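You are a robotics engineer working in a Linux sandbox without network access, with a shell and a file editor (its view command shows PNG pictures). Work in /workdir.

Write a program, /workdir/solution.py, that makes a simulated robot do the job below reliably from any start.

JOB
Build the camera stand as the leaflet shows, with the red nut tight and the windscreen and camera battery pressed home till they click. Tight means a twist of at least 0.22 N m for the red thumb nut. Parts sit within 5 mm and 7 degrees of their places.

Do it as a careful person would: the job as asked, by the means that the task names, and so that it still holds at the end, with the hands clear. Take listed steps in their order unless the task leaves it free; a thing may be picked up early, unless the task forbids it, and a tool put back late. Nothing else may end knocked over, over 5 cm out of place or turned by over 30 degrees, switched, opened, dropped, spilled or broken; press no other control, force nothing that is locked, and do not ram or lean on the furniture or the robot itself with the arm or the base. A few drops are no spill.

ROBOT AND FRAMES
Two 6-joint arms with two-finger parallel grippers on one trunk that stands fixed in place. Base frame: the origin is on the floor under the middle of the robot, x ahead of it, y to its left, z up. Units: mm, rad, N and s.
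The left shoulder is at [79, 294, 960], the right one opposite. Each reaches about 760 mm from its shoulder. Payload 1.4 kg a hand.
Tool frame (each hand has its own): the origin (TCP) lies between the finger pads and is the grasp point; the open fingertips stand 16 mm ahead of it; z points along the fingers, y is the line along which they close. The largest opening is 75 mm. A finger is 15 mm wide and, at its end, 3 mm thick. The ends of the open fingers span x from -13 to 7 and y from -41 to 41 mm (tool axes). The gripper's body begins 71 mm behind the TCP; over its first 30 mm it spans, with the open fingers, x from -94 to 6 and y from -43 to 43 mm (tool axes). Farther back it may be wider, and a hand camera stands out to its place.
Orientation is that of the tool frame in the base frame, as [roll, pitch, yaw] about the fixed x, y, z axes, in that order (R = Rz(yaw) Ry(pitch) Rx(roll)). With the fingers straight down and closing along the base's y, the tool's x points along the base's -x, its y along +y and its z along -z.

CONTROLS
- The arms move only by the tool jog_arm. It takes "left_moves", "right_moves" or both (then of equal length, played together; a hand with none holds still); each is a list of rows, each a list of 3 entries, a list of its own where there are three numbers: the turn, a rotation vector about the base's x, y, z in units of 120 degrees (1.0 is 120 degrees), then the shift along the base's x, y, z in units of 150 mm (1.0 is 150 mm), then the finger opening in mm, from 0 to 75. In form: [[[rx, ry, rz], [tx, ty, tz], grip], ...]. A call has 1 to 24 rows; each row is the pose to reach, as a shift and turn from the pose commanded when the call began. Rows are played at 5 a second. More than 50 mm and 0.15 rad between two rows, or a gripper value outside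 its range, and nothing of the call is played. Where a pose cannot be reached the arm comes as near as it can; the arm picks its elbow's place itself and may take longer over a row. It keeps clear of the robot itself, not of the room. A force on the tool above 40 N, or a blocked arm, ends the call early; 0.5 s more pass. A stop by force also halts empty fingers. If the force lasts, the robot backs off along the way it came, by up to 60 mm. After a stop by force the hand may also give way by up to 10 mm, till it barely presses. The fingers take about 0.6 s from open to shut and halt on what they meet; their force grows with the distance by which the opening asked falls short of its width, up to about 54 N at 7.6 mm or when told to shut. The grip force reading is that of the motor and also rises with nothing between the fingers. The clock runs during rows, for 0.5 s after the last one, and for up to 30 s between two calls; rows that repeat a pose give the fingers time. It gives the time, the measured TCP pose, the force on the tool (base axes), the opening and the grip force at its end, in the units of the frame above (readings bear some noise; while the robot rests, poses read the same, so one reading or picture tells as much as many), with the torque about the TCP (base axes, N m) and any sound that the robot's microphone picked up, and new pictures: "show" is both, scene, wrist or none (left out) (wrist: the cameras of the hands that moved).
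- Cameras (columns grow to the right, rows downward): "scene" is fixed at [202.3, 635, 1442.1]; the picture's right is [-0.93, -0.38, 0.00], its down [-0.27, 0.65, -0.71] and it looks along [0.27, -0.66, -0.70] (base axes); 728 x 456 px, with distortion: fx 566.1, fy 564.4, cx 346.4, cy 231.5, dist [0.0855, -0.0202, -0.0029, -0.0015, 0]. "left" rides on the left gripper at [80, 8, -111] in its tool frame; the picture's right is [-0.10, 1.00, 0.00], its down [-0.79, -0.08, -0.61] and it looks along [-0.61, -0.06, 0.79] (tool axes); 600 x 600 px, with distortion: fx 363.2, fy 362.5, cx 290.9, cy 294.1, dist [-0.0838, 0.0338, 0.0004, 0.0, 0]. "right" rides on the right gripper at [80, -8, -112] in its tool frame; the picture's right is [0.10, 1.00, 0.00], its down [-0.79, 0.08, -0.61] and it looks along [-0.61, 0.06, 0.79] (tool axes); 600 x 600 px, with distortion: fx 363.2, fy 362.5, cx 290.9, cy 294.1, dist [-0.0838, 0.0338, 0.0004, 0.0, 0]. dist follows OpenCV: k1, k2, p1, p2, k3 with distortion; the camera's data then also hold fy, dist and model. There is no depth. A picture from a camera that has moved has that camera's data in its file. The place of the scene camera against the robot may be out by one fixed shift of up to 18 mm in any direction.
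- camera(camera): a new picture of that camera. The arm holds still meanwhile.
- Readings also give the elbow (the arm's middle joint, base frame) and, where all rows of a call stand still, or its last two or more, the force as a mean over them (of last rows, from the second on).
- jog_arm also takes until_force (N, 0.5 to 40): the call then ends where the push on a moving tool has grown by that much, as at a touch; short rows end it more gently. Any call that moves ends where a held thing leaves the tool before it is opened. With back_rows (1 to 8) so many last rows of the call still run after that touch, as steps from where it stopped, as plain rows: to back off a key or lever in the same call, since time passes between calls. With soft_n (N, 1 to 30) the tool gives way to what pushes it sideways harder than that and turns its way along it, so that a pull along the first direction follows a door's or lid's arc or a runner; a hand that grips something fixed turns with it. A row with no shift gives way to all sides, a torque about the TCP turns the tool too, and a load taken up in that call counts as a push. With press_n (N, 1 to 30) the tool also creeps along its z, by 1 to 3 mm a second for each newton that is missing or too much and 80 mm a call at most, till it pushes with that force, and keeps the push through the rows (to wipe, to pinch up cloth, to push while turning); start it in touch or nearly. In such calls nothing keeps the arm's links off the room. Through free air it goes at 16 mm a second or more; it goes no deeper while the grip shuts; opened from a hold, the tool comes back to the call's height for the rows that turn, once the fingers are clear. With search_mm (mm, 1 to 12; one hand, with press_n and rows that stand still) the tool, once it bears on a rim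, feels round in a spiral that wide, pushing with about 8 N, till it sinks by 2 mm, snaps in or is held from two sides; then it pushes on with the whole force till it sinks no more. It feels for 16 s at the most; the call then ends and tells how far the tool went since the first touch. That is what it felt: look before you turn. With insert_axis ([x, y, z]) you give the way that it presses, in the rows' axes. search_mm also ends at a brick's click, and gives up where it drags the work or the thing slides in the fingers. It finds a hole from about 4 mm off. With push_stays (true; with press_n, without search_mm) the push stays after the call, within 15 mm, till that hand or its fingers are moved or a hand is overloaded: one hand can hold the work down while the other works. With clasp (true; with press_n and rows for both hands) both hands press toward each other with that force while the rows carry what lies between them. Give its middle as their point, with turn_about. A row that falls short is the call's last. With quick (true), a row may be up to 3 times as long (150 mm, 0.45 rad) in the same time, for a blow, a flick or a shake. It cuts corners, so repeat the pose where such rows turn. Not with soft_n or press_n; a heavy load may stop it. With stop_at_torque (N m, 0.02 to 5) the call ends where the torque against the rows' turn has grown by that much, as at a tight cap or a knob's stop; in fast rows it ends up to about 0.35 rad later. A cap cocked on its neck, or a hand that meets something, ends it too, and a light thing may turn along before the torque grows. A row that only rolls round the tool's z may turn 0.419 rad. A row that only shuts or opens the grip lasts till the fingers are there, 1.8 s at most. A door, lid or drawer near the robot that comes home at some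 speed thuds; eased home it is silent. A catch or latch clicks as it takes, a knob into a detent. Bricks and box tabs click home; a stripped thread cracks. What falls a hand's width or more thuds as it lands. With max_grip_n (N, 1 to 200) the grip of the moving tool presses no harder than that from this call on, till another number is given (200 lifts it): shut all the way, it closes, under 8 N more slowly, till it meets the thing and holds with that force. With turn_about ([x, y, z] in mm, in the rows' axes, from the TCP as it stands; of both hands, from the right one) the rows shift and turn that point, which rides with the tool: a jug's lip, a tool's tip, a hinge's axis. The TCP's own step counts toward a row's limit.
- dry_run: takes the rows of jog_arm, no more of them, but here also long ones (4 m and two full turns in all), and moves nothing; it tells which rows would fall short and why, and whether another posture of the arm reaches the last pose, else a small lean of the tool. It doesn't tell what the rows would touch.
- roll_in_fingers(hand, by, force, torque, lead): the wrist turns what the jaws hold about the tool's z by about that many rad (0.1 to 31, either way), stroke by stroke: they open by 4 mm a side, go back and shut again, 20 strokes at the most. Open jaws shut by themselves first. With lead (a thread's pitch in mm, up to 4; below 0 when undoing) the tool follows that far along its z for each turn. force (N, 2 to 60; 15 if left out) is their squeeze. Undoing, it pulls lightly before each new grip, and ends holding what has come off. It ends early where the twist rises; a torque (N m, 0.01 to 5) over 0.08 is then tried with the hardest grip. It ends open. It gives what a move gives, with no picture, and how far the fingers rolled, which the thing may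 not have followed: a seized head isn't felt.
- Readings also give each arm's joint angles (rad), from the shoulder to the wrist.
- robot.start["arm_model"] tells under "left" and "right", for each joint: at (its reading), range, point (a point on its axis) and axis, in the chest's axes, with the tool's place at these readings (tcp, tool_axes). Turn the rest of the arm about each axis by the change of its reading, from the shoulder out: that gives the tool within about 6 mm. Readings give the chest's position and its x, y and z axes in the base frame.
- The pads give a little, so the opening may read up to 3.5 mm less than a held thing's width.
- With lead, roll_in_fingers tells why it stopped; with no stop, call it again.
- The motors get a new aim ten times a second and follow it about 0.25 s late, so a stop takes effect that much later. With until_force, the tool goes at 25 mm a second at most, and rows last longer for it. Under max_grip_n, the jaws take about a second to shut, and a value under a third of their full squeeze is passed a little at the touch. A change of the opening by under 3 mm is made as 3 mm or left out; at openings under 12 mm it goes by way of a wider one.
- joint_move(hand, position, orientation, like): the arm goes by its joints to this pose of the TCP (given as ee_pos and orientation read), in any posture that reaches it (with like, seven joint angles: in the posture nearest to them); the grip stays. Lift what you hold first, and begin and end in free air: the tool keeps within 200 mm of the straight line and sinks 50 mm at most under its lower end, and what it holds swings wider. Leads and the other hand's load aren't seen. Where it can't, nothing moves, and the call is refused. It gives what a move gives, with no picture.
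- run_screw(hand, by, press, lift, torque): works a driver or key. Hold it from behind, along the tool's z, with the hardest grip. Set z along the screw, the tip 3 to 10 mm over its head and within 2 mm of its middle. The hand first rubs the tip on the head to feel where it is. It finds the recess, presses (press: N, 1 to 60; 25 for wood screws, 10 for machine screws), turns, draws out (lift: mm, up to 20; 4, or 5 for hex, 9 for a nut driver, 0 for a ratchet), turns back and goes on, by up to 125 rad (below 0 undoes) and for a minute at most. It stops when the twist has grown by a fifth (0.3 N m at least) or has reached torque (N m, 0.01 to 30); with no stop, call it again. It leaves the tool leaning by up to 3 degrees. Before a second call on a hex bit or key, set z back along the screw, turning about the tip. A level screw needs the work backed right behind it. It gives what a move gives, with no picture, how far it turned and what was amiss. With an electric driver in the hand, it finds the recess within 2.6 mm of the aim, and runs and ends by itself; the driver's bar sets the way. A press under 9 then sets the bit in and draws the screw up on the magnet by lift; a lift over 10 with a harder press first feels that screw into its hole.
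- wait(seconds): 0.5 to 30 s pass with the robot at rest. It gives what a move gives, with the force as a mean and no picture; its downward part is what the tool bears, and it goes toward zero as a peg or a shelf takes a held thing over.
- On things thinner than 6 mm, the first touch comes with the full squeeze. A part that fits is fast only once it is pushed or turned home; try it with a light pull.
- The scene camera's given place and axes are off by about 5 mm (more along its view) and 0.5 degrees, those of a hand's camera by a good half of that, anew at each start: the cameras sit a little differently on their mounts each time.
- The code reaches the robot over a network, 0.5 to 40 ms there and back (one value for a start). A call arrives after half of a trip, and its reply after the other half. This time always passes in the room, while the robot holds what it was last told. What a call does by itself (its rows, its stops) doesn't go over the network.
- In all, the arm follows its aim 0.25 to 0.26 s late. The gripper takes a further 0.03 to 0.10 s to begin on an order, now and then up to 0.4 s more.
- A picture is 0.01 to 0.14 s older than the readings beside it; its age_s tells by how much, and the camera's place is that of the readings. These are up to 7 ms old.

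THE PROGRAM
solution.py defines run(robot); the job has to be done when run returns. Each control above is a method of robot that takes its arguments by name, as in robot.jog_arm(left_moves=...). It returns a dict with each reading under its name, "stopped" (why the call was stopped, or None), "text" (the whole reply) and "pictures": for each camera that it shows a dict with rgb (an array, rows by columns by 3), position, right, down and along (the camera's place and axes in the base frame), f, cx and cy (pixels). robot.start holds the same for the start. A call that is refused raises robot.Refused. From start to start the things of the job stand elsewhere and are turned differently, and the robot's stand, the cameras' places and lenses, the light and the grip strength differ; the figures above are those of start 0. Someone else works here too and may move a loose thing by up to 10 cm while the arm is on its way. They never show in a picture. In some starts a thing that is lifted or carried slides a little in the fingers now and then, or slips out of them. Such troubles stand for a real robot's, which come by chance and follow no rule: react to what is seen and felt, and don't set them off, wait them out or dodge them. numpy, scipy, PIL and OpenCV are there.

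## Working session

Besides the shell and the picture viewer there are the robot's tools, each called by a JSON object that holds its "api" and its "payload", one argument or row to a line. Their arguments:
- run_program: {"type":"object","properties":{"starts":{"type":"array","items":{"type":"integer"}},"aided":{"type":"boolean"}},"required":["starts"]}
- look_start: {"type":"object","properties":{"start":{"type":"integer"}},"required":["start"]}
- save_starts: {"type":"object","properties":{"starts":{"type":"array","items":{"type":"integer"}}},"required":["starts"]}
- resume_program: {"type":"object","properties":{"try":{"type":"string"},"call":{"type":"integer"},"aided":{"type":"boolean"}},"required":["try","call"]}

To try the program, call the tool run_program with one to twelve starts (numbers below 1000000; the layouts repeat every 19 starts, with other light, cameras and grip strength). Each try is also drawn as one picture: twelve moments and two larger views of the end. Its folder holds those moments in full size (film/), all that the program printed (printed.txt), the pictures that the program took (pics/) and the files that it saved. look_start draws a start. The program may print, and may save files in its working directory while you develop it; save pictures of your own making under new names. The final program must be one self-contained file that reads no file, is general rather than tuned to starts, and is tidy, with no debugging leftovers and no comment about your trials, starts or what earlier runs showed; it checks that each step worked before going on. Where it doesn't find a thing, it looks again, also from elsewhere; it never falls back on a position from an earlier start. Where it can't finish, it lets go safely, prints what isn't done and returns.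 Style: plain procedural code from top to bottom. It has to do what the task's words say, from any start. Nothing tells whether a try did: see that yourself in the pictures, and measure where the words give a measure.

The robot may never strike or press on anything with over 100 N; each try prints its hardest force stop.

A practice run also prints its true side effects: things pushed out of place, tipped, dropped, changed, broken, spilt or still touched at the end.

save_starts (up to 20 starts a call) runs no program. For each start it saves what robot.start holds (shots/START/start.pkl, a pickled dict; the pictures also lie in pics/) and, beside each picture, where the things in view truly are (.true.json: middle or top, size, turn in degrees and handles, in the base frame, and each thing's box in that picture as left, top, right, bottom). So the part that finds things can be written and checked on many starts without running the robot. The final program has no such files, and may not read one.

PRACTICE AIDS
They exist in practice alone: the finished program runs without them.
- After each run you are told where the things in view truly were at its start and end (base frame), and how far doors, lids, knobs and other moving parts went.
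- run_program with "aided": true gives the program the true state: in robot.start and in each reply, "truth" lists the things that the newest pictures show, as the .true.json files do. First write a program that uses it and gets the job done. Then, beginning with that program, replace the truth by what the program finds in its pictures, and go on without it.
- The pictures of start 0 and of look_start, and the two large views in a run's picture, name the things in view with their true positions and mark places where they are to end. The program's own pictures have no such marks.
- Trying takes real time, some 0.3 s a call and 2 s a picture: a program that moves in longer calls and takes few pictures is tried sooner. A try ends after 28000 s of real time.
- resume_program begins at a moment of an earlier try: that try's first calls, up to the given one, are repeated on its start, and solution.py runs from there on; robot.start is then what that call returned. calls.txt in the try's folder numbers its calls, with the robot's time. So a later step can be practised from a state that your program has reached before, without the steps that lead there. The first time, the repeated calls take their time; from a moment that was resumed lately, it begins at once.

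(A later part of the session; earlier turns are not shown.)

```bash
cd /workdir && cat src/j_handling.py src/z_run.py
```

```text
# ---------------------------------------------------------------- picking up, passing on and setting down

IN_HAND, SLID, OFFERED = (4, 0.5, 4, 1.5, 8, 1.5), (8, 1, 8, 3, 18, 3), (3, 3, 3, 2, 2, 2)
SEATED, SETTLING, STANDING = (0.4, 0.4, 1.5, 0.7, 0.7, 1.5), (1.5, 1.5, 6, 2.5, 3.5, 2.5), (0.4, 0.4, 1, 1, 1, 3)
COARSE, FINE = (10, 8, 6, 4, 3, 2, 1.5, 1, 1), (5, 4, 3, 2, 1.5, 1, 1, 0.8, 0.8)


def squashed(S, axis, ratio):
    """A soft shape pressed flatter along an axis."""
    A, S = np.eye(3) + (ratio - 1) * np.outer(axis, axis), copy(S)
    planes = np.c_[S.planes[:, :3] @ inv(A), S.planes[:, 3]]
    S.planes = planes / np.linalg.norm(planes[:, :3], axis=1, keepdims=True)
    S.P, S.tangent, S.N1, S.N2 = S.P @ A, unit(S.tangent @ A), unit(S.N1 @ inv(A)), unit(S.N2 @ inv(A))
    return S


def shape_now(job, b):
    hand = job.hands.get(b.hand)
    return squashed(b.shape, b.pose[1, :3], (hand.width + 0.5) / hand.held_width) if hand and b.shape.give else b.shape


def best_start(views, b, others, hints):
    """Puts a body where its edges fit best, of its own pose, the hints and poses within about twice its spread."""
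    steps = np.random.default_rng(0).normal(size=(15, 6)) * np.r_[b.spread[:3], np.radians(b.spread[3:])] * 1.8
    best = None
    for k, pose in enumerate([b.pose, *hints, *[nudge(b.pivot, step) @ inv(b.pivot) @ b.pose for step in steps]]):
        trial = body(b.shape, pose, b.hand, b.spread, b.pivot)
        settle([copy(V) for V in views], [trial], COARSE, others)
        trial.score = trial.met - 0.5 * trial.seen - 8 * (k > len(hints))
        best = trial if best is None or trial.score > best.score else best
        if best.share > 0.72 and k >= len(hints):
            break
    b.pose = best.pose


def observe(job, hands, spreads):
    """Looks with these hands' cameras and fits the named things, each within its spread, and the hands together."""
    views = [look(job, hand) for hand in hands]
    own = [V.hand for V in views]
    bodies = {}
    for name, spread in spreads.items():
        b = job.things[name]
        pose = place_of(job, b)
        bodies[name] = (body(shape_now(job, b), b.pose, b.hand, spread, np.eye(4)) if b.hand in own else
                        body(shape_now(job, b), pose, None, spread, pose if spread in (SEATED, SETTLING) else None))
    others = [body(KIT, np.eye(4)), *things_as_seen(job, views, spreads)]
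    for name, b in bodies.items():
        hints = [nearest_turn(b.shape, seat_of(job, name), b.pose)] if b.spread == SETTLING else []
        best_start(views, b, others + [o for o in bodies.values() if o is not b], hints)
    settle(views, list(bodies.values()), FINE, others)
    for name, b in bodies.items():
        b.hidden = b.seen <= 25
        b.good = b.share > 0.55 and not b.hidden
    if all(b.good or b.hidden for b in bodies.values()):
        for hand, V in zip(hands, views):
            learn(hand, V)
    for name, b in bodies.items():
        old = job.things[name]
        if b.good:
            pose = nearest_turn(b.shape, b.pose, old.pose if b.hand == old.hand else place_of(job, old))
            pose = grounded(b.shape, pose) if b.spread == RESTING else pose
            old.pose = pose if b.hand == old.hand else inv(tool_pose(job.hands[old.hand])) @ pose
    return views, bodies


def take(job, hand, name, grasp, width, slant=np.eye(4), excess=3):
    """Shuts the fingers on a part that lies about or that the other hand holds."""
    b = job.things[name]
    planned = place_of(job, b) @ grasp @ slant
    travel(job, hand, backed(planned, APPROACH), opened(width))
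    spread = OFFERED if b.hand else RESTING if lift_for(job, name) == FREE_LIFT else STANDING
    if not observe(job, [hand], {name: spread})[1][name].good:
        raise Trouble(f"the {name} is not where it was")
    pose = place_of(job, b) @ grasp @ slant
    if leeway(postures_for(hand, pose))[0] < 0.03:
        pose = frame(pose[:3, 3], planned[:3, :3])
    glide(job, hand, backed(pose, 20), hold=2)
    glide(job, hand, pose, 5, hold=2)
    miss = size(apart(tool_pose(hand), pose))[0]
    if miss > 6:
        raise Trouble(f"the {hand.name} hand met something on its way to the {name}")
    if miss > 1.5 or slant[:3, 3].any():
        glide(job, hand, raised(pose, -2.5 * slant[:3, 3].any()), 5)
    tire_of(b.shape, grasp)
    set_grip(job, hand, 0, max_grip_n=b.shape.squeeze if width > 6 else 200)
    if not max(width - 4 - b.shape.give, 1) < hand.width < width + excess:
        raise Trouble(f"the {hand.name} hand did not get hold of the {name}")
    giver = job.hands.get(b.hand)
    b.pose, b.hand = inv(grasp @ frame(slant[:3, 3])), hand.name
    hand.load, hand.held_width = name, width
    if giver:
        back_off(job, giver)


def back_off(job, hand):
    """Opens the fingers a little and draws them back."""
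    hand.load = None
    set_grip(job, hand, opened(hand.held_width, 9), max_grip_n=200)
    withdraw(job, hand, backed(tool_pose(hand), APPROACH), 8)


def let_go(job, hand):
    b = job.things[hand.load]
    b.pose, b.hand = place_of(job, b), None
    back_off(job, hand)


def check_hold(job, hand):
    """Finds how the part lies in the fingers."""
    if not any(observe(job, [hand], {hand.load: spread})[1][hand.load].good for spread in (IN_HAND, SLID)):
        raise Trouble(f"the {hand.load} does not show in the {hand.name} hand")


def weigh_rivals(job, name, views):
    """Lets these views speak for or against each of the ways in which a part might lie."""
    b, S, others = job.things[name], PARTS[name], things_as_seen(job, [], (name,))
    masks = [unexplained(V, S.colour, others) for V in views]
    fits = [rate(S, pose, views, masks, others) for _, pose in b.rivals]
    gains = [40 * hollow_match(views[0], S, fit.pose, others) if S.hollow else fit.score for fit in fits]
    b.rivals = [(score + gain, pose) for (score, pose), gain in zip(b.rivals, gains)]
    b.rivals.sort(key=lambda rival: -rival[0])
    b.pose = b.rivals[0][1]
    return any(plausible(fit) for fit in fits)


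def make_sure(job, name):
    """Looks at a part from close by till it is clear which way round it lies."""
    b, S, taken = job.things[name], PARTS[name], []
    while len(b.rivals) > 1 and b.rivals[0][0] - b.rivals[1][0] < 45 and len(taken) < 4:
        faces = np.array([pose[:3, :3] @ S.telltale for _, pose in b.rivals[:2]]).T
        V = look_at(job, carry(b.pose, S.skin[::40]), (170, 210, 260), lambda back: 4 * (
            1 - (back @ faces).max(1)) + sum(2 * (back @ old > 0.9) for old in taken), (name,))
        taken.append(unit(lens_pose(V)[:3, 3] - carry(b.pose, S.middle)))
        if not weigh_rivals(job, name, [V]):
            raise Trouble(f"the {name} is not where it was")
    b.rivals = []


def put_aside(job, hand):
    """Lays the held part down on a free spot: on one of its sides if the hand can do that, else as it hangs."""
    name, b = hand.load, job.things[hand.load]
    S, hanging = b.shape, frame(R=place_of(job, b)[:3, :3])
    hanging = frame(-carry(hanging, S.middle) * [1, 1, 0] - carry(hanging, S.corners)[:, 2].min() * Z) @ hanging
    poses = [pose @ T for pose in resting_poses(job, name, S.rests[:max(S.firm, 1)], 6) for T in S.turns]
    poses += resting_poses(job, name, [hanging], 6)
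    tools = np.reshape([raised(pose, height) @ inv(b.pose) for height in (3, 10, 25) for pose in poses], (-1, 4, 4))
    widths, solids = np.full(len(tools), hand.held_width), obstacles(job, hand, (), False)
    for k in np.flatnonzero(tool_costs(hand, tools, widths, 30, None, 10) < np.inf):
        if tool_costs(hand, tools[[k]], widths[[k]], 30, solids, 10)[0] < np.inf:
            park(job, job.hands[OTHER[hand.name]])
            travel(job, hand, raised(tools[k], 30))
            glide(job, hand, raised(tools[k], -2), 4)
            return let_go(job, hand)
    raise Trouble(f"there is no place to lay the {name} down")


def fetch(job, name):
    """Takes a part out of a tight spot and lays it down where there is more room."""
    hand, grasp, width = choose_pinch(job, name)
    park(job, job.hands[OTHER[hand.name]])
    take(job, hand, name, grasp, width, excess=12)
    glide(job, hand, raised(tool_pose(hand), FREE_LIFT), 6)
    put_aside(job, hand)
    hunt(job, name)


def pick_up(job, name):
    make_sure(job, name)
    pick, lift = choose_pick(job, name), lift_for(job, name)
    if pick is None:
        return fetch(job, name)
    hand, grasp, width, slant = pick
    park(job, job.hands[OTHER[hand.name]])
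    take(job, hand, name, grasp, width, slant)
    glide(job, hand, raised(tool_pose(hand), lift), 6)
    check_hold(job, hand)


def present_grasp(job, name):
    b = job.things[name]
    return grasp_list([inv(b.pose)], [job.hands[b.hand].held_width], [0], MADE)


def set_down(job, hand, pose):
    b = job.things[hand.load]
    travel(job, hand, raised(pose, 25) @ inv(b.pose))
    check_hold(job, hand)
    glide(job, hand, raised(pose, 8) @ inv(b.pose), hold=2)
    glide(job, hand, raised(pose, -1) @ inv(b.pose), 3)
    let_go(job, hand)
    b.pose = pose


def hand_over(job, giver, grasp, width, meeting):
    name, taker = giver.load, job.hands[OTHER[giver.name]]
    park(job, taker)
    travel(job, giver, meeting @ inv(job.things[name].pose))
    check_hold(job, giver)
    take(job, taker, name, grasp, width)
    park(job, giver)
    check_hold(job, taker)


def meeting_is_free(job, name, grasp, meeting):
    """Whether both arms have room at a meeting."""
    b = job.things[name]
    giver, taker = job.hands[b.hand], job.hands[OTHER[b.hand]]
    given, taken = (np.concatenate([postures_for(hand, backed(T, length)) for length in (0, APPROACH)])
                    for hand, T in ((giver, meeting @ inv(b.pose)), (taker, meeting @ grasp)))
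    return (clearance(giver, given, obstacles(job, giver, (name,), False), WIDEST, load_skin(job, giver)).min() > 20
            and clearance(taker, taken, obstacles(job, taker, (name,), False), WIDEST).min() > 20
            and clearance(taker, taken, arm_solids(giver, given[0])[1:], WIDEST).min() > 25
            and clearance(giver, given, arm_solids(taker, taken[0])[1:], WIDEST).min() > 25)


def regrasp(job, name):
    """Sets the held part down or passes it to the other hand, whichever brings it nearer to its seat."""
    S, hand = PARTS[name], job.hands[job.things[name].hand]
    grasps, held, lying_about = grasps_of(S), present_grasp(job, name), resting_poses(job, name, S.rests[:S.firm])
    values = {side: costs for side, (costs, _) in seating_costs(job, name, grasps).items()}
    solids = {side: obstacles(job, job.hands[side], (name,), False) for side in HANDS}
    for _ in range(3):
        downs = []
        for pose in lying_about:
            (cost,), (turned,) = access(hand, S, held, pose, FREE_LIFT, solids[hand.name], 10)
            if cost < np.inf:
                onward = min((access(job.hands[side], S, grasps, pose, FREE_LIFT, solids[side])[0]
                              + grasps.costs + values[side]).min() for side in HANDS)
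                downs.append((cost + REGRASP + onward, pose @ turned))
        cost, pose = min(downs, key=lambda down: down[0], default=(np.inf, None))
        ways = handovers(job, S, hand, held, [0], grasps, values[OTHER[hand.name]])
        for passing, _, grasp, width, meeting in ways[:300]:
            if passing + 0.5 < cost and meeting_is_free(job, name, grasp, meeting):
                return hand_over(job, hand, grasp, width, meeting)
        if cost < np.inf:
            return set_down(job, hand, pose)
        values = with_regrasp(job, name, grasps, values, {side: grasps.costs for side in HANDS})
    put_aside(job, hand)
    hunt(job, name)


# ---------------------------------------------------------------- the job

ATTEMPTS = 7


def survey(job):
    """Finds the cameras' places on the hands, the kit and all the parts."""
    for hand in job.hands.values():
        hand.kit = frame((450, 50, 745))
        fit_mount(hand, view(job.robot.start["pictures"][hand.name], hand.name))
    job.things["unknown"] = body(solid([*LOW_THINGS.pieces, box(30, 190, 50, 300, 0, 192)]), np.eye(4))
    views = []
    park(job, job.hands["right"])
    for name, spots in (("left", ((-110, 150), (50, 280))), ("right", ((-120, -130), (0, -320), (130, -100)))):
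        views.append(find_kit(job, name))
        hand = job.hands[name]
        if name == "left":
            job.hands["right"].kit = hand.kit
        for spot in spots:
            travel(job, hand, viewpoint(job, hand, square(30, 30, 75, spot), (270, 320, 370), from_above))
            views.append(look(job, hand))
        park(job, hand)
    del job.things["unknown"]
    for name in ("post", "microphone", "diffuser", "nut", "arm", "windscreen", "battery", "lamp", "camera"):
        found = search(job, name, views, holder_poses(PARTS[name]))
        if found:
            adopt(job, name, found)
        else:
            attempt(job, hunt, name, views)


def attempt(job, step, *arguments):
    """Does a step and tells whether it went through."""
    try:
        step(job, *arguments)
        return True
    except (Trouble, job.robot.Refused, ValueError, LookupError, cv2.error) as trouble:
        print(f"{step.__name__}: {trouble}")
        return False


def get_clear(job, hand):
    """Takes a hand out of what it was doing: a loaded one rises, an empty one opens and draws back."""
    ease_off(job, hand)
    if hand.load in job.fast:
        let_go(job, hand)
    elif hand.load:
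        withdraw(job, hand, raised(tool_pose(hand), PARTS[hand.load].depth + 15), 5)
    elif clearance(hand, posture(hand)[None], obstacles(job, hand), hand.width)[0] < 12 or hand.grip == 0:
        hand.held_width = hand.width
        back_off(job, hand)


def recover(job, name, tries):
    """Frees the hands after trouble and finds out anew where the part is."""
    for hand in sorted(job.hands.values(), key=lambda hand: hand.load is not None):
        hand.shunned.append(tool_pose(hand))
        attempt(job, get_clear, hand)
    for hand in job.hands.values():
        if hand.load and (not attempt(job, check_hold, hand) or tries % 2 == 0 and PARTS[name].firm):
            put_aside(job, hand)
    if not any(hand.load for hand in job.hands.values()):
        hunt(job, name)


def mount(job, name, tries):
    """Does what is left to do for one part and checks the outcome."""
    S = PARTS[name]
    if tries:
        recover(job, name, tries)
    elif name not in job.things:
        hunt(job, name)
    if height_in_seat(job, name) == np.inf or tries % 3 == 2 and name != "nut" and not is_seated(job, name):
        job.fast.discard(name)
        bring_home(job, name)
    height = height_in_seat(job, name)
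    if height < np.inf and name == "nut":
        screw_down(job)
    elif height < np.inf and (name not in job.fast if S.clicks else height > S.play[0] - 1):
        press_home(job, name)
    if not is_seated(job, name) or S.clicks and name not in job.fast:
        raise Trouble(f"the {name} does not sit in its place")
    job.done.add(name)
    for hand in job.hands.values():
        hand.shunned = []


def build(job):
    for name in PARTS:
        if name not in job.done and not any(attempt(job, mount, name, tries) for tries in range(ATTEMPTS)):
            raise Trouble(f"giving up on the {name}")


def run(robot):
    """Builds the stand, frees the hands and tells how far it got."""
    job = SimpleNamespace(robot=robot, hands={name: new_hand(name, robot.start) for name in HANDS},
                          things={}, lost={}, fast=set(), done=set(), heard="")
    if attempt(job, survey):
        attempt(job, build)
    for hand in job.hands.values():
        if len(job.done) < len(PARTS):
            attempt(job, get_clear, hand)
        if hand.load:
            attempt(job, put_aside, hand)
    for hand in job.hands.values():
        attempt(job, park, hand)
    left = [name for name in PARTS if name not in job.done]
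    print("Not done: " + ", ".join(left) if left else "The camera stand is built.")
```

```bash
cd /workdir && cat src/k_fitting.py
```

```text
# ---------------------------------------------------------------- putting the parts in

def watch(job, hand, name):
    """Sets the free hand's camera to see the seat from aside, if it can; gives the hands that see it."""
    S, watcher, tool = PARTS[name], job.hands[OTHER[hand.name]], tool_pose(hand)
    entry = raised(seat_of(job, name), S.depth)
    sight = unit((tool @ hand.mount)[:3, 3] - entry[:3, 3])
    keep_off = [(grown(part_of_arm, 22), pose)
                for T in (tool, raised(tool, -S.depth - 20), backed(raised(tool, -S.depth - 20), APPROACH))
                for part_of_arm, pose in arm_solids(hand, postures_for(hand, T)[0], WIDEST)]
    try:
        travel(job, watcher, viewpoint(
            job, watcher, carry(entry, np.vstack([ring(8, 6, 3), ring(8, 6, 15)])), (190, 230, 280, 340),
            lambda back: 2.5 * np.abs(back @ sight) + 2 * np.abs(back[:, 2] - 0.42), (name,), keep_off), WIDEST)
    except Trouble:
        park(job, watcher)
        return [hand]
    return [hand, watcher]


def with_base(name, spread):
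    return ({PARTS[name].base: SEATED} if PARTS[name].base in PARTS else {}) | {name: spread}


def misfit(job, hands, name, height):
    """Sees how the held part stands to its seat; gives the tool pose that has it so far above, and the step to that."""
    b, S, hand = job.things[name], PARTS[name], hands[0]
    seen = observe(job, hands, with_base(name, IN_HAND))[1][name]
    if not seen.good and not seen.hidden:
        raise Trouble(f"the {name} does not show in the {hand.name} hand")
    pose = place_of(job, b)
    goal = raised(nearest_turn(S, seat_of(job, name), pose), height)
    return goal @ inv(b.pose), apart(pose, goal)


def line_up(job, hands, name):
    """Brings the held part just over its seat's mouth; gives the tool pose in which it would be home."""
    hand, b, height = hands[0], job.things[name], PARTS[name].depth + 5
    for tolerance in (0.7, 0.9, 1.2, np.inf):
        pose, step = misfit(job, hands, name, height)
        if max(np.linalg.norm(step[:2]), abs(step[2]) / 4, size(step)[1] / 2) < tolerance:
            return raised(pose, -height)
        home_in(job, hand, pose, b.pose[:3, 3])


def shake(job, hand, tip, radius):
    """Circles and twists a little about the commanded pose, so that a part pressed on a rim slips in."""
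    lever, aim = frame(tip), hand.aim
    play(job, hand, [shove(aim @ lever, np.sin(t) * np.r_[radius * np.cos(7 * t), radius * np.sin(7 * t), 0, 0, 0,
                                                        0.05 * np.sin(5 * t)]) @ inv(lever)
                     for t in np.linspace(0, np.pi, 24)])


def clicked(job):
    return "snap" in job.heard or "click" in job.heard


def ease_off(job, hand):
    play(job, hand, steps_to(hand.aim, apart(hand.aim, hand.read), 4, 0.03))


def sink(job, hand, home):
    """Lowers the held part into its seat, shaking it on the rim and leaning on it inside; gives the height left."""
    S, tip = PARTS[hand.load], job.things[hand.load].pose[:3, 3]

    def height():
        return carry(tool_pose(hand), tip)[2] - carry(home, tip)[2]

    start, slack, top = tool_pose(hand), apart(hand.read, hand.aim), height()
    now, force, shakes, job.heard = top, 0, [2, 3.5], ""
    snaps_in = S.clicks and not S.give
    for _ in range(30):
        outside = now > S.rim - 1.5
        goal = max(now - (4 if force else 11), S.rim - (1 if force else 4) if outside else S.slack - 2)
        aim = leaning(hand, shove(reading_at(hand, raised(start, goal - top)), slack), tip, force)
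        play(job, hand, steps_to(hand.aim, apart(hand.aim, aim), 2, 0.02) + [aim] * 2)
        before, now = now, height()
        if clicked(job) or now < S.slack + 1.5 + force / 3 and not snaps_in:
            break
        if before - now > 2:
            continue
        if now < S.rim - 2 or not force:
            force += 2
        elif shakes:
            shake(job, hand, tip, shakes.pop(0))
            now = height()
        else:
            break
        if force > S.push or hand.force[2] > 30:
            break
    if S.clicks and clicked(job):
        job.fast.add(hand.load)
    if force:
        ease_off(job, hand)
    return now


def is_seated(job, name):
    S = PARTS[name]
    return not differ(S, job.things[name].pose, seat_of(job, name), *((5, 9) if name in job.fast else S.play))


def height_in_seat(job, name):
    """How far a part that stands in its seat is from home; inf if it is held, stands askew or lies elsewhere."""
    b, seat = job.things[name], seat_of(job, name)
    step = apart(seat, nearest_turn(b.shape, b.pose, seat))
    inside = np.linalg.norm(step[:2]) < 5 and -8 < step[2] < b.shape.rim - 2 and size(step)[1] < 9
    return step[2] if inside and b.hand is None else np.inf


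def inspect(job, hands, name):
    """Sees where a part that was let go has come to rest and which way it faces, if need be from elsewhere."""
    b, S = job.things[name], PARTS[name]
    views, bodies = observe(job, hands, with_base(name, SETTLING))
    if not bodies[name].good:
        hunt(job, name)
    elif S.facings > 1:
        b.rivals = [(20 * (k == 0), b.pose @ T) for k, T in enumerate(about_z(S.facings))]
        weigh_rivals(job, name, views)
    if S.facings > 1:
        make_sure(job, name)


def put_in(job, name):
    """Brings the held part into its seat and lets it go."""
    b, S = job.things[name], PARTS[name]
    hand = job.hands[b.hand]
    park(job, job.hands[OTHER[hand.name]])
    travel(job, hand, raised(seat_of(job, name), S.depth + 20) @ inv(b.pose))
    hands = watch(job, hand, name)
    for _ in range(3):
        home = line_up(job, hands, name)
        if sink(job, hand, home) < S.rim - 4 or name in job.fast:
            break
        glide(job, hand, raised(home, S.depth + 14), 4)
    else:
        raise Trouble(f"the {name} does not enter its seat")
    if name not in job.fast:
        step = misfit(job, hands, name, 0)[1]
        if -step[2] > S.rim - 2 or size(step)[1] > 13:
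            raise Trouble(f"the {name} slid in the fingers instead of entering its seat")
    let_go(job, hand)
    inspect(job, hands, name)


def press_home(job, name):
    """Presses on a part's top with the shut fingertips, harder and harder, till it clicks."""
    b, S, tip = job.things[name], PARTS[name], np.array([5.6, 0, FINGERTIP])
    top = frame(carry(b.pose, S.corners[:, 2].max() * Z))
    tools = np.array([top @ spin(Z, heading) @ spin(Y, 180 - tilt) @ frame(-tip)
                      for heading in range(-90, 91, 10) for tilt in range(10, 61, 5)])
    costs = {side: tool_costs(hand, tools, np.zeros(len(tools)), 25, obstacles(job, hand, (name,), False), 0)
             + np.linalg.norm(twists(hand, postures_for(hand, tools), tip)[:, 3:], axis=1) / 40
             for side, hand in job.hands.items()}
    hand = job.hands[min(HANDS, key=lambda side: costs[side].min())]
    if costs[hand.name].min() == np.inf:
        raise Trouble(f"the {name} cannot be pressed home")
    pose = tools[costs[hand.name].argmin()]
    park(job, job.hands[OTHER[hand.name]])
    travel(job, hand, raised(pose, 20), 0)
    observe(job, [hand], with_base(name, SETTLING))
    pose = frame(carry(b.pose, S.corners[:, 2].max() * Z)) @ inv(top) @ pose
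    home_in(job, hand, raised(pose, 3), tip)
    spot, base, job.heard = carry(reading_at(hand, pose), tip), hand.aim, ""
    for force in range(2, 36 if S.clicks else 10, 3):
        miss = spot - carry(hand.read, tip)
        base = frame(miss * [0.5, 0.5, 0]) @ raised(base, carry(hand.read, tip)[2] - 2 - carry(base, tip)[2])
        aim = leaning(hand, base, tip, force)
        stopped = play(job, hand, steps_to(hand.aim, apart(hand.aim, aim), 2, 0.03) + [aim] * 3, may_stop=True)
        if clicked(job) or stopped or hand.force[2] > 33:
            break
    if clicked(job) or hand.force[2] > 28:
        job.fast.add(name)
    ease_off(job, hand)
    glide(job, hand, raised(tool_pose(hand), 25), 6)
    inspect(job, [hand], name)


TIGHT, NUT_PITCH = 0.38, 1.0
NUT_GRIP, NUT_TIP, NUT_OPENING = 16.0, np.array([0, 0, FINGERTIP - 6]), 43.0


def round_nut(centre, tilt, headings):
    return np.array([frame(centre) @ spin(Z, heading) @ spin(Y, 180 - tilt) @ frame(-NUT_TIP) for heading in headings])


def widest_stroke(job):
    """The hand, its tilt and the headings, clockwise, that let it turn the nut farthest in one stroke."""
    centre, headings, best = carry(seat_of(job, "nut"), NUT_GRIP * Z), np.arange(120, -121, -6), (0,)
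    for hand, tilt in product(job.hands.values(), (35, 40, 45, 50, 55)):
        tools = round_nut(centre, tilt, headings)
        free = tool_costs(hand, tools, np.full(len(tools), 33.0), 7, obstacles(job, hand, ("nut",), False), 10) < np.inf
        for stretch in np.split(np.arange(len(free)), np.flatnonzero(~free)):
            stretch = stretch[free[stretch]]
            stretch = stretch[max(0, len(stretch) - 19) // 2:][:19]
            if len(stretch) - abs(tilt - 44) / 10 > best[0]:
                best = len(stretch) - abs(tilt - 44) / 10, hand, tilt, headings[stretch]
    if best[0] < 5:
        raise Trouble("no hand has room to turn the nut")
    return best[1:]


def twist_on(hand):
    return (hand.torque - np.cross(hand.read[:3, :3] @ NUT_TIP / 1000, hand.force))[2]


def screw_down(job):
    """Turns the nut stroke by stroke, at last in small steps, till it takes well over the twist that is asked."""
    b, spread = job.things["nut"], (0.5, 0.5, 2, 1, 1, 8)
    hand, tilt, headings = widest_stroke(job)
    park(job, job.hands[OTHER[hand.name]])
    travel(job, hand, backed(round_nut(carry(b.pose, NUT_GRIP * Z), tilt, headings)[0], 30), NUT_OPENING)
    observe(job, [hand], {"nut": spread, "post": SEATED})
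    glide(job, hand, round_nut(carry(b.pose, NUT_GRIP * Z), tilt, headings)[0], 5)
    idle, near, twist = [0.15], False, 0
    for stroke in range(int(3600 / np.ptp(headings))):
        poses = [reading_at(hand, T) for T in round_nut(carry(b.pose, NUT_GRIP * Z), tilt, headings)]
        hand.grip = 0
        if near:
            set_grip(job, hand, 0, max_grip_n=200)
            for pose in poses[1:]:
                play(job, hand, [pose] * 3)
                twist = twist_on(hand) - np.median(idle)
                if twist > TIGHT:
                    break
        else:
            near = play(job, hand, [hand.aim, *poses[1:], poses[-1]], may_stop=True, max_grip_n=25, stop_at_torque=0.15)
            idle.append(twist_on(hand))
            near = near or idle[-1] > np.median(idle) + 0.12
        held = 28 < hand.width < 36
        if near:
            play(job, hand, [hand.read])
        if twist > TIGHT or not held:
            break
        hand.grip, k = NUT_OPENING, np.argmin([size(apart(hand.read, T))[1] for T in poses])
        play(job, hand, [hand.aim, *poses[k::-1], poses[0]], max_grip_n=200)
        b.pose = raised(b.pose, NUT_PITCH * (headings[k] - headings[0]) / 360)
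        if stroke % 5 == 4:
            observe(job, [hand], {"nut": spread, "post": SEATED, "arm": SETTLING})
    hand.held_width = 34
    back_off(job, hand)
    observe(job, [hand], {"nut": spread, "post": SEATED, "arm": SETTLING})
    if not (held and twist > TIGHT):
        raise Trouble("the nut does not come tight")
    job.fast.add("nut")


def bring_home(job, name):
    """Picks a part up, changes the grasp till it suits the seat, and puts the part in."""
    for _ in range(10):
        b = job.things[name]
        if b.hand is None:
            pick_up(job, name)
            continue
        (cost,), (turned,) = seating_costs(job, name, present_grasp(job, name))[b.hand]
        if cost < np.inf:
            b.pose = b.pose @ inv(turned)
            return put_in(job, name)
        regrasp(job, name)
    raise Trouble(f"the {name} does not come to lie well in a hand")
```

```bash
cd /workdir && cat src/c_arm.py src/d_vision.py src/g_looking.py
```

```text
# ---------------------------------------------------------------- the arms' kinematics

LOWEST = np.array([-2.583, -1.535, 0.035, -1.535, 0.035, -2.059])
HIGHEST = np.array([3.019, 2.059, 3.054, 1.535, 3.106, 2.059])
UPPER_ARM, FOREARM, FOREARM_BEND, WRIST_LINK, WRIST_MOTOR = 264.0, 252.24, 0.24017, 73.9, 44.0
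WRIST_IN_TOOL = np.array([-44.0, 0, -166.35])
STIFFNESS = np.array([400, 400, 400, 12, 12, 12]) * 1000.0


def forward(hand, q):
    """Tool poses in the base frame for rows of joint angles, and the places of the arm's joints."""
    q, side = np.atleast_2d(q), SIDE[hand]
    heading = -side * q[:, 0]
    out = np.c_[np.cos(heading), np.sin(heading), 0 * heading]
    left = np.cross(Z, out)
    pitch = np.cumsum(q[:, 1:4], 1) - [0, FOREARM_BEND, 0]
    links = np.sin(pitch).T[:, :, None] * out + np.cos(pitch).T[:, :, None] * Z
    shoulder = np.array([60, 300 * side, 960]) + 20 * out
    elbow = shoulder + UPPER_ARM * links[0]
    bend = elbow + FOREARM * links[1]
    wrist = bend + WRIST_LINK * links[2]
    axis = np.cross(left, links[2])
    z = np.sin(q[:, 4:5]) * links[2] - side * np.cos(q[:, 4:5]) * left
    x = np.cos(q[:, 5:6]) * axis - side * np.sin(q[:, 5:6]) * np.cross(z, axis)
    T = np.tile(np.eye(4), (len(q), 1, 1))
    T[:, :3, :3] = np.stack([x, np.cross(z, x), z], 2)
    T[:, :3, 3] = wrist - T[:, :3, :3] @ WRIST_IN_TOOL
    return T, np.stack([shoulder, elbow, bend, wrist, wrist - WRIST_MOTOR * axis], 1)


def backward(hand, T):
    """Joint angles for a stack of tool poses in the base frame; out of reach, the elbow's is below 0."""
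    T, side = np.reshape(T, (-1, 4, 4)), SIDE[hand]
    x, z = T[:, :3, 0], T[:, :3, 2]
    wrist = T[:, :3, 3] + T[:, :3, :3] @ WRIST_IN_TOOL - [60, 300 * side, 960]
    heading = np.arctan2(wrist[:, 1], wrist[:, 0])
    out = np.c_[np.cos(heading), np.sin(heading), 0 * heading]
    left = np.cross(Z, out)
    last = np.arctan2((z * out).sum(1), z[:, 2]) % (2 * np.pi)
    ahead = (wrist * out).sum(1) - 20 - WRIST_LINK * np.sin(last)
    above = wrist[:, 2] - WRIST_LINK * np.cos(last)
    cosine = (ahead ** 2 + above ** 2 - UPPER_ARM ** 2 - FOREARM ** 2) / (2 * UPPER_ARM * FOREARM)
    knee = np.arccos(np.clip(cosine, -1, 1))
    lift = np.arctan2(ahead, above) - np.arctan2(FOREARM * np.sin(knee), UPPER_ARM + FOREARM * np.cos(knee))
    axis = np.cos(last)[:, None] * out - np.sin(last)[:, None] * Z
    return np.c_[-side * heading, lift, np.where(cosine < 1, knee + FOREARM_BEND, 1 - cosine),
                 last - lift - knee - FOREARM_BEND, np.arccos(np.clip(-side * (z * left).sum(1), -1, 1)),
                 np.arctan2(-side * (x * np.cross(z, axis)).sum(1), (x * axis).sum(1))]


def leeway(q):
    """How far (rad) each posture is from the ends of the joints' ranges and from a stretched elbow."""
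    room = np.minimum(q - LOWEST, HIGHEST - q)
    room[:, 2] = np.minimum(room[:, 2], (q[:, 2] - FOREARM_BEND - 0.25) / 3)
    room[:, 4] -= 0.25
    return room.min(1)


# ---------------------------------------------------------------- pictures

def view(picture, hand):
    rgb = picture["rgb"].astype(np.float32)
    u, _, v = np.linalg.svd(np.c_[picture["right"], picture["down"], picture["along"]])
    return SimpleNamespace(
        hand=hand, given=frame(picture["position"], u @ v), rgb=cv2.GaussianBlur(rgb, (0, 0), 0.8),
        tone=cv2.GaussianBlur(16 * np.sqrt(rgb + 8), (0, 0), 0.6), dist=np.array(picture["dist"], float),
        lens=np.array([[picture["f"], 0, picture["cx"]], [0, picture["fy"], picture["cy"]], [0, 0, 1]]),
        robot=[], maps={})


def project(V, points):
    """Pixels of points given in the camera's frame."""
    x, y = (points[..., k] / np.maximum(points[..., 2], 1) for k in (0, 1))
    r = np.minimum(x * x + y * y, 2.5)
    k1, k2, p1, p2 = V.dist[:4]
    scale = 1 + k1 * r + k2 * r * r
    return np.stack([V.lens[0, 0] * (x * scale + 2 * p1 * x * y + p2 * (r + 2 * x * x)) + V.lens[0, 2],
                     V.lens[1, 1] * (y * scale + p1 * (r + 2 * y * y) + 2 * p2 * x * y) + V.lens[1, 2]], -1)


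def lens_pose(V):
    return V.tool @ V.mount


def pixels(V, points):
    return project(V, carry(inv(lens_pose(V)), points))


def on_level(V, places, height):
    """Where the rays through these pixels meet a level plane."""
    T = lens_pose(V)
    xy = cv2.undistortPoints(np.asarray(places, float).reshape(-1, 1, 2), V.lens, V.dist).reshape(-1, 2)
    rays = np.c_[xy, np.ones(len(xy))] @ T[:3, :3].T
    return T[:3, 3] + rays * ((height - T[2, 3]) / np.minimum(rays[:, 2], -1e-3))[:, None]


def sample(image, places):
    flat = places.reshape(-1, 2).astype(np.float32)
    padded = np.vstack([flat, np.zeros((1024 - len(flat) % 1024, 2), np.float32)]).reshape(-1, 1024, 2)
    values = cv2.remap(image, padded, None, cv2.INTER_LINEAR, borderMode=cv2.BORDER_REPLICATE)
    return values.reshape((-1,) + image.shape[2:])[:len(flat)].reshape(places.shape[:-1] + image.shape[2:])


def in_sight(V, points, blockers):
    """Which points lie in the picture with none of the blockers, each a solid, a pose and a growth, in the way."""
    T = lens_pose(V)
    seen = carry(inv(T), points)
    places = project(V, seen)
    clear = (seen[:, 2] > 25) & (places > 3).all(1) & (places < np.array(V.rgb.shape[1::-1]) - 4).all(1)
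    rays = unit(points - T[:3, 3])
    for S, pose, grow in blockers:
        middle = carry(pose, S.middle) - T[:3, 3]
        near = clear & (middle @ middle - np.maximum(rays @ middle, 0) ** 2 < (S.radius + grow + 1) ** 2)
        if near.any():
            back = inv(pose)
            clear[near] = ~hidden(S, carry(back, points[near]), carry(back, T[:3, 3]), grow)
    return clear


def edges_in_sight(V, S, pose, blockers):
    eye = carry(inv(pose), lens_pose(V)[:3, 3])
    toward = unit(eye - S.P)
    a, b = (toward * S.N1).sum(1), (toward * S.N2).sum(1)
    i = np.flatnonzero((((a > 0) != (b > 0)) & ~S.drawn) | (S.sharp & (a > 0.05) & (b > 0.05)))
    lifted = S.P[i] + np.where(S.sunk[i, None], 7, 0) * toward[i]
    return i[in_sight(V, carry(pose, lifted), [(S, pose, -0.25)] + blockers)]


# ---------------------------------------------------------------- fitting edges

def body(S, pose, hand=None, spread=None, pivot=None):
    """A shape at a pose in the kit frame, or in a hand's tool frame.

    With a spread it may be fitted: by about so many mm and degrees along and about the pivot's axes.
    """
    return SimpleNamespace(shape=S, pose=pose, hand=hand, spread=spread, rivals=[],
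                           pivot=frame(carry(pose, S.middle)) if pivot is None else pivot)


def find_edges(V, points, tangents, reach):
    """For model edge points in the camera's frame, the picture's strongest edges across them."""
    places = project(V, points)
    along = unit(project(V, points + 0.5 * tangents) - places)
    across = np.c_[-along[:, 1], along[:, 0]]
    steps = np.arange(-reach - 2, reach + 3.0)
    lines = places[:, None] + steps[:, None] * across[:, None]
    profile = sum(sample(V.tone, lines + k * along[:, None]) for k in (-1.5, 0, 1.5)) / 3
    slope = np.sqrt(((profile[:, 2:] - profile[:, :-2]) ** 2).mean(-1)) / 2
    a, b, c = slope[:, :-2], slope[:, 1:-1], slope[:, 2:]
    offsets = steps[2:-2] + np.clip(0.5 * (a - c) / np.minimum(a - 2 * b + c, -1e-6), -0.5, 0.5)
    pull = np.stack([((project(V, points + 0.01 * e) - places) * across).sum(1) / 0.01 for e in np.eye(3)], 1)
    return offsets, np.where((b > a) & (b >= c) & (b > 1.5), np.minimum(b, 12), 0), pull


def settle(views, bodies, sigmas, others=(), start=np.zeros(6)):
    """Moves the views' hands and the free bodies till the bodies' edges lie on those in the pictures.

    Each body is told how many of its edge points were in sight, how many were met, and how far it went.
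    """
    free = [b for b in bodies if b.spread is not None]
    slot = {id(item): slice(6 * k, 6 * k + 6) for k, item in enumerate(list(views) + free)}
    prior = block_diag(*[inv(V.doubt) for V in views],
                       *[np.diag(np.r_[b.spread[:3], np.radians(b.spread[3:])] ** -2.0) for b in free])
    x, first = np.zeros(len(prior)), {id(V): V.tool for V in views} | {id(b): b.pose for b in free}
    holder = {V.hand: V for V in views}
    x[:6], views[0].tool = start, nudge(views[0].tool, start)

    def parent(b):
        return holder[b.hand].tool if b.hand else np.eye(4)

    for turn_number, sigma in enumerate(sigmas):
        if turn_number % 3 == 0:
            sights = [(V, b, edges_in_sight(V, b.shape, parent(b) @ b.pose, [
                (o.shape, parent(o) @ o.pose, 0.0 if o.shape is KIT else 0.7) for o in [*bodies, *others] if o is not b
            ] + [(o.shape, V.tool @ o.pose if o.hand else o.pose, 1.0) for o in V.robot]))
                for V in views for b in bodies]
        H, g = prior.copy(), -prior @ x
        for b in bodies:
            b.seen = b.met = 0
        for V, b, i in sights:
            if len(i) < 3:
                continue
            to_lens = inv(lens_pose(V)) @ parent(b)
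            points = carry(to_lens @ b.pose, b.shape.P[i])
            offsets, peaks, pull = find_edges(V, points, b.shape.tangent[i] @ (to_lens @ b.pose)[:3, :3].T,
                                              int(2.5 * sigma) + 1)
            votes = peaks * np.exp(-offsets ** 2 / (2 * sigma ** 2))
            best = np.arange(len(i)), votes.argmax(1)
            weight = votes[best] / (votes.sum(1) + 1.5)
            b.seen += len(i)
            b.met += np.count_nonzero((np.abs(offsets[best]) < 1.2) & (weight > 0.25))
            J = np.zeros((len(i), len(x)))
            for item, F, sign in ((V, inv(V.mount), -1), (holder.get(b.hand), to_lens, 1), (b, to_lens @ b.pivot, 1)):
                if id(item) in slot:
                    local = pull @ F[:3, :3]
                    J[:, slot[id(item)]] += sign * np.c_[local, np.cross(carry(inv(F), points), local)]
            weighted = J.T * (0.2 * weight / sigma ** 2)
            H, g = H + weighted @ J, g + weighted @ offsets[best]
        x = x + np.linalg.solve(H, g)
        for V in views:
            V.tool = nudge(first[id(V)], x[slot[id(V)]])
        for b in free:
            b.pose = nudge(b.pivot, x[slot[id(b)]]) @ inv(b.pivot) @ first[id(b)]
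    doubt = inv(H)
    for item in [*views, *free]:
        item.went, item.left = x[slot[id(item)]], doubt[slot[id(item)], slot[id(item)]]
    for b in bodies:
        b.share = b.met / max(b.seen, 1)


# ---------------------------------------------------------------- looking

GAZE = unit(np.array([0, -0.33, 1.0]))
BOARD_POINTS = np.array([p for p in level_grid(BOARD, 15, 0).reshape(-1, 3) if not within(PLATE, p, 15)])


def body_pose(V, b):
    return V.tool @ b.pose if b.hand else b.pose


def robot_bodies(job, V):
    """The grippers and links as bodies that may hide things."""
    found = []
    for hand in job.hands.values():
        own = V.hand == hand.name
        (fingers, pose), (links, back) = arm_solids(hand, bare=own)
        found += [body(fingers, np.eye(4), hand.name)] if own else [body(fingers, pose), body(links, back)]
    return found


def things_as_seen(job, views, skip=()):
    own = {V.hand for V in views}
    return [b if b.hand in own else body(b.shape, place_of(job, b)) for name, b in job.things.items()
            if name in PARTS and name not in skip]


def snap(job, hand):
    return view(job.robot.camera(camera=hand.name)["pictures"][hand.name], hand.name)


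def fit_kit(V, others, sigmas, start=np.zeros(6)):
    trial, kit = copy(V), body(KIT, np.eye(4))
    settle([trial], [kit], sigmas, others, start)
    trial.share, trial.seen, trial.met = kit.share, kit.seen, kit.met
    return trial


def look(job, hand, V=None):
    """Takes a picture and finds from the kit's edges where it was taken from."""
    V = V or snap(job, hand)
    expect(hand, V)
    V.robot, others = robot_bodies(job, V), things_as_seen(job, [V])
    best = fit_kit(V, others, (6, 5, 4, 3, 2, 1.5, 1, 1))
    if best.share < 0.72 and best.seen > 80:
        unsure, wide, chance = copy(hand), copy(V), np.random.default_rng(0)
        unsure.doubt = hand.doubt + np.diag(np.r_[np.zeros(18), np.full(6, 0.012 ** 2)])
        expect(unsure, wide)
        for _ in range(14):
            start = chance.multivariate_normal(np.zeros(6), wide.doubt)
            trial = fit_kit(wide, others, (14, 10, 7, 5, 3, 2, 1.5, 1, 1), start)
            if trial.share > best.share + 0.1 and trial.seen > 0.7 * best.seen:
                best, hand.doubt = trial, unsure.doubt if trial.share > 0.55 else hand.doubt
            if best.share > 0.72:
                break
    V.share = best.share
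    if best.share > 0.55:
        learn(hand, best)
        V = best
    board = BOARD_POINTS[in_sight(V, BOARD_POINTS, [(b.shape, body_pose(V, b), 3) for b in V.robot + others])]
    if len(board) > 40 or hand.white is None:
        hand.white = np.median(sample(V.rgb, pixels(V, board)) if len(board) else V.rgb.reshape(-1, 3), 0)
    V.white = hand.white
    return V


def viewpoint(job, hand, points, distances, cost=None, skip=(), keep_off=()):
    """A tool pose from which the hand's camera sees the points.

    The cost rates the directions toward the camera; the arm keeps off the given solids as well as it can.
    """
    target = points.mean(0)
    headings, rolls = np.radians(np.arange(0, 360, 15)), np.radians(np.arange(0, 360, 30))
    heading, rise, span, roll = (a.ravel() for a in np.meshgrid(
        headings, np.radians([12, 25, 40, 55, 70]), distances, rolls))
    back = np.c_[np.cos(rise) * np.cos(heading), np.cos(rise) * np.sin(heading), np.sin(rise)]
    level = unit(np.cross(Z, back))
    right = np.cos(roll)[:, None] * level + np.sin(roll)[:, None] * np.cross(back, level)
    lenses = np.tile(np.eye(4), (len(back), 1, 1))
    lenses[:, :3, :3] = np.stack([right, np.cross(right, back), -back], 2) @ np.array([X, np.cross(GAZE, X), GAZE])
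    lenses[:, :3, 3] = target + span[:, None] * back
    poses = lenses @ inv(hand.mount)
    q = postures_for(hand, poses)
    costs = (0.15 * np.linalg.norm(q - posture(hand), axis=1) + 3 * np.maximum(0, 0.35 - leeway(q))
             + 0.004 * np.abs(span - distances[0]) + (0 if cost is None else cost(back)))
    for T in hand.shunned:
        costs += 2.5 * alike(poses, T, 80, 25)
    order = np.argsort(costs)
    order = order[leeway(q[order]) > 0.1]
    solids, screens = obstacles(job, hand), obstacles(job, hand, (*skip, "unknown"))
    best = np.inf, None
    for batch in np.array_split(order, len(order) // 60 + 1):
        if not len(batch) or costs[batch[0]] > best[0]:
            break
        spare = clearance(hand, q[batch], keep_off, WIDEST)
        fits = (spare > -2) & (clearance(hand, q[batch], solids, WIDEST, load_skin(job, hand)) > 20)
        for k, crowding in zip(batch[fits], np.maximum(0, 20 - spare[fits])):
            eye = lenses[k, :3, 3]
            covered = np.any([hidden(S, carry(inv(T), points), carry(inv(T), eye), 0) for S, T in screens], 0)
            best = min(best, (costs[k] + 3 * covered.mean() + 0.05 * crowding, poses[k]), key=lambda choice: choice[0])
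    if best[1] is None:
        raise Trouble(f"the {hand.name} camera finds no place to look from")
    return best[1]


def from_above(back):
    return 3 * (1 - back[:, 2])


def aslant(back):
    return 3 * np.abs(back[:, 2] - 0.65)


def look_at(job, points, distances, cost, skip=()):
    """Looks at points with the hand on their side of the table."""
    hand = job.hands["left" if carry(kit_pose(job.hands["left"]), points.mean(0))[1] > 0 else "right"]
    park(job, job.hands[OTHER[hand.name]])
    travel(job, hand, viewpoint(job, hand, points, distances, cost, skip), WIDEST)
    return look(job, hand)


def greenness(V):
    r, g, b = V.rgb.transpose(2, 0, 1)
    return np.clip((g - np.maximum(r, b)) / (g + 15), 0, 0.25)


def fit_plate(job, hand, V):
    """Finds the kit from the plate's green patch in this view, and learns the arm's errors from it."""
    V.tool, V.mount = tool_pose(hand), hand.mount
    green = greenness(V)
    outlines = cv2.findContours((green > 0.11).astype(np.uint8), cv2.RETR_EXTERNAL, cv2.CHAIN_APPROX_NONE)[0]
    patch = shape([*KIT.pieces[:1], painted(box(*PLATE, 0, PLATE_TOP), None, 1000)])
    for outline in sorted(outlines, key=cv2.contourArea, reverse=True)[:2]:
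        middle, sides, angle = cv2.minAreaRect(on_level(V, outline[:, 0], PLATE_TOP)[:, :2].astype(np.float32))
        if not (85 < min(sides) < 140 and 150 < max(sides) < 220):
            continue
        heading = (angle + (90 if sides[0] > sides[1] else 0) + 90) % 180 - 90
        trial = copy(hand)
        trial.kit = kit_pose(hand) @ frame((*middle, 0)) @ spin(Z, heading) @ frame((-np.mean(GREEN[:2]), 0, 0))
        rough = copy(V)
        rough.tone = cv2.merge([200 * green] * 3)
        expect(trial, rough)
        settle([rough], [body(patch, np.eye(4))], (20, 15, 10, 6, 4, 3, 2, 1.5),
               [body(gripper(hand.width, True), np.eye(4), hand.name)])
        learn(trial, rough)
        job.hands[hand.name] = trial
        fitted = look(job, trial, V)
        if fitted.share > 0.6:
            return fitted
        job.hands[hand.name] = hand
    return None


def find_kit(job, name):
    """Lets one hand look over the table till it has the plate well in view."""
    for x, y in ((0, 0), (0, 0), (0, 130), (0, -130), (-90, 0), (90, 0), (0, 250), (0, -250)):
        hand = job.hands[name]
        patch = carry(frame((x - 20, y, PLATE_TOP)), square(50, 80, 0))
        travel(job, hand, viewpoint(job, hand, patch, (400, 450), from_above), WIDEST)
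        V = snap(job, hand)
        fit_mount(hand, V)
        V = fit_plate(job, hand, V)
        if V:
            return V
    raise Trouble("the stand plate is not to be found")
```

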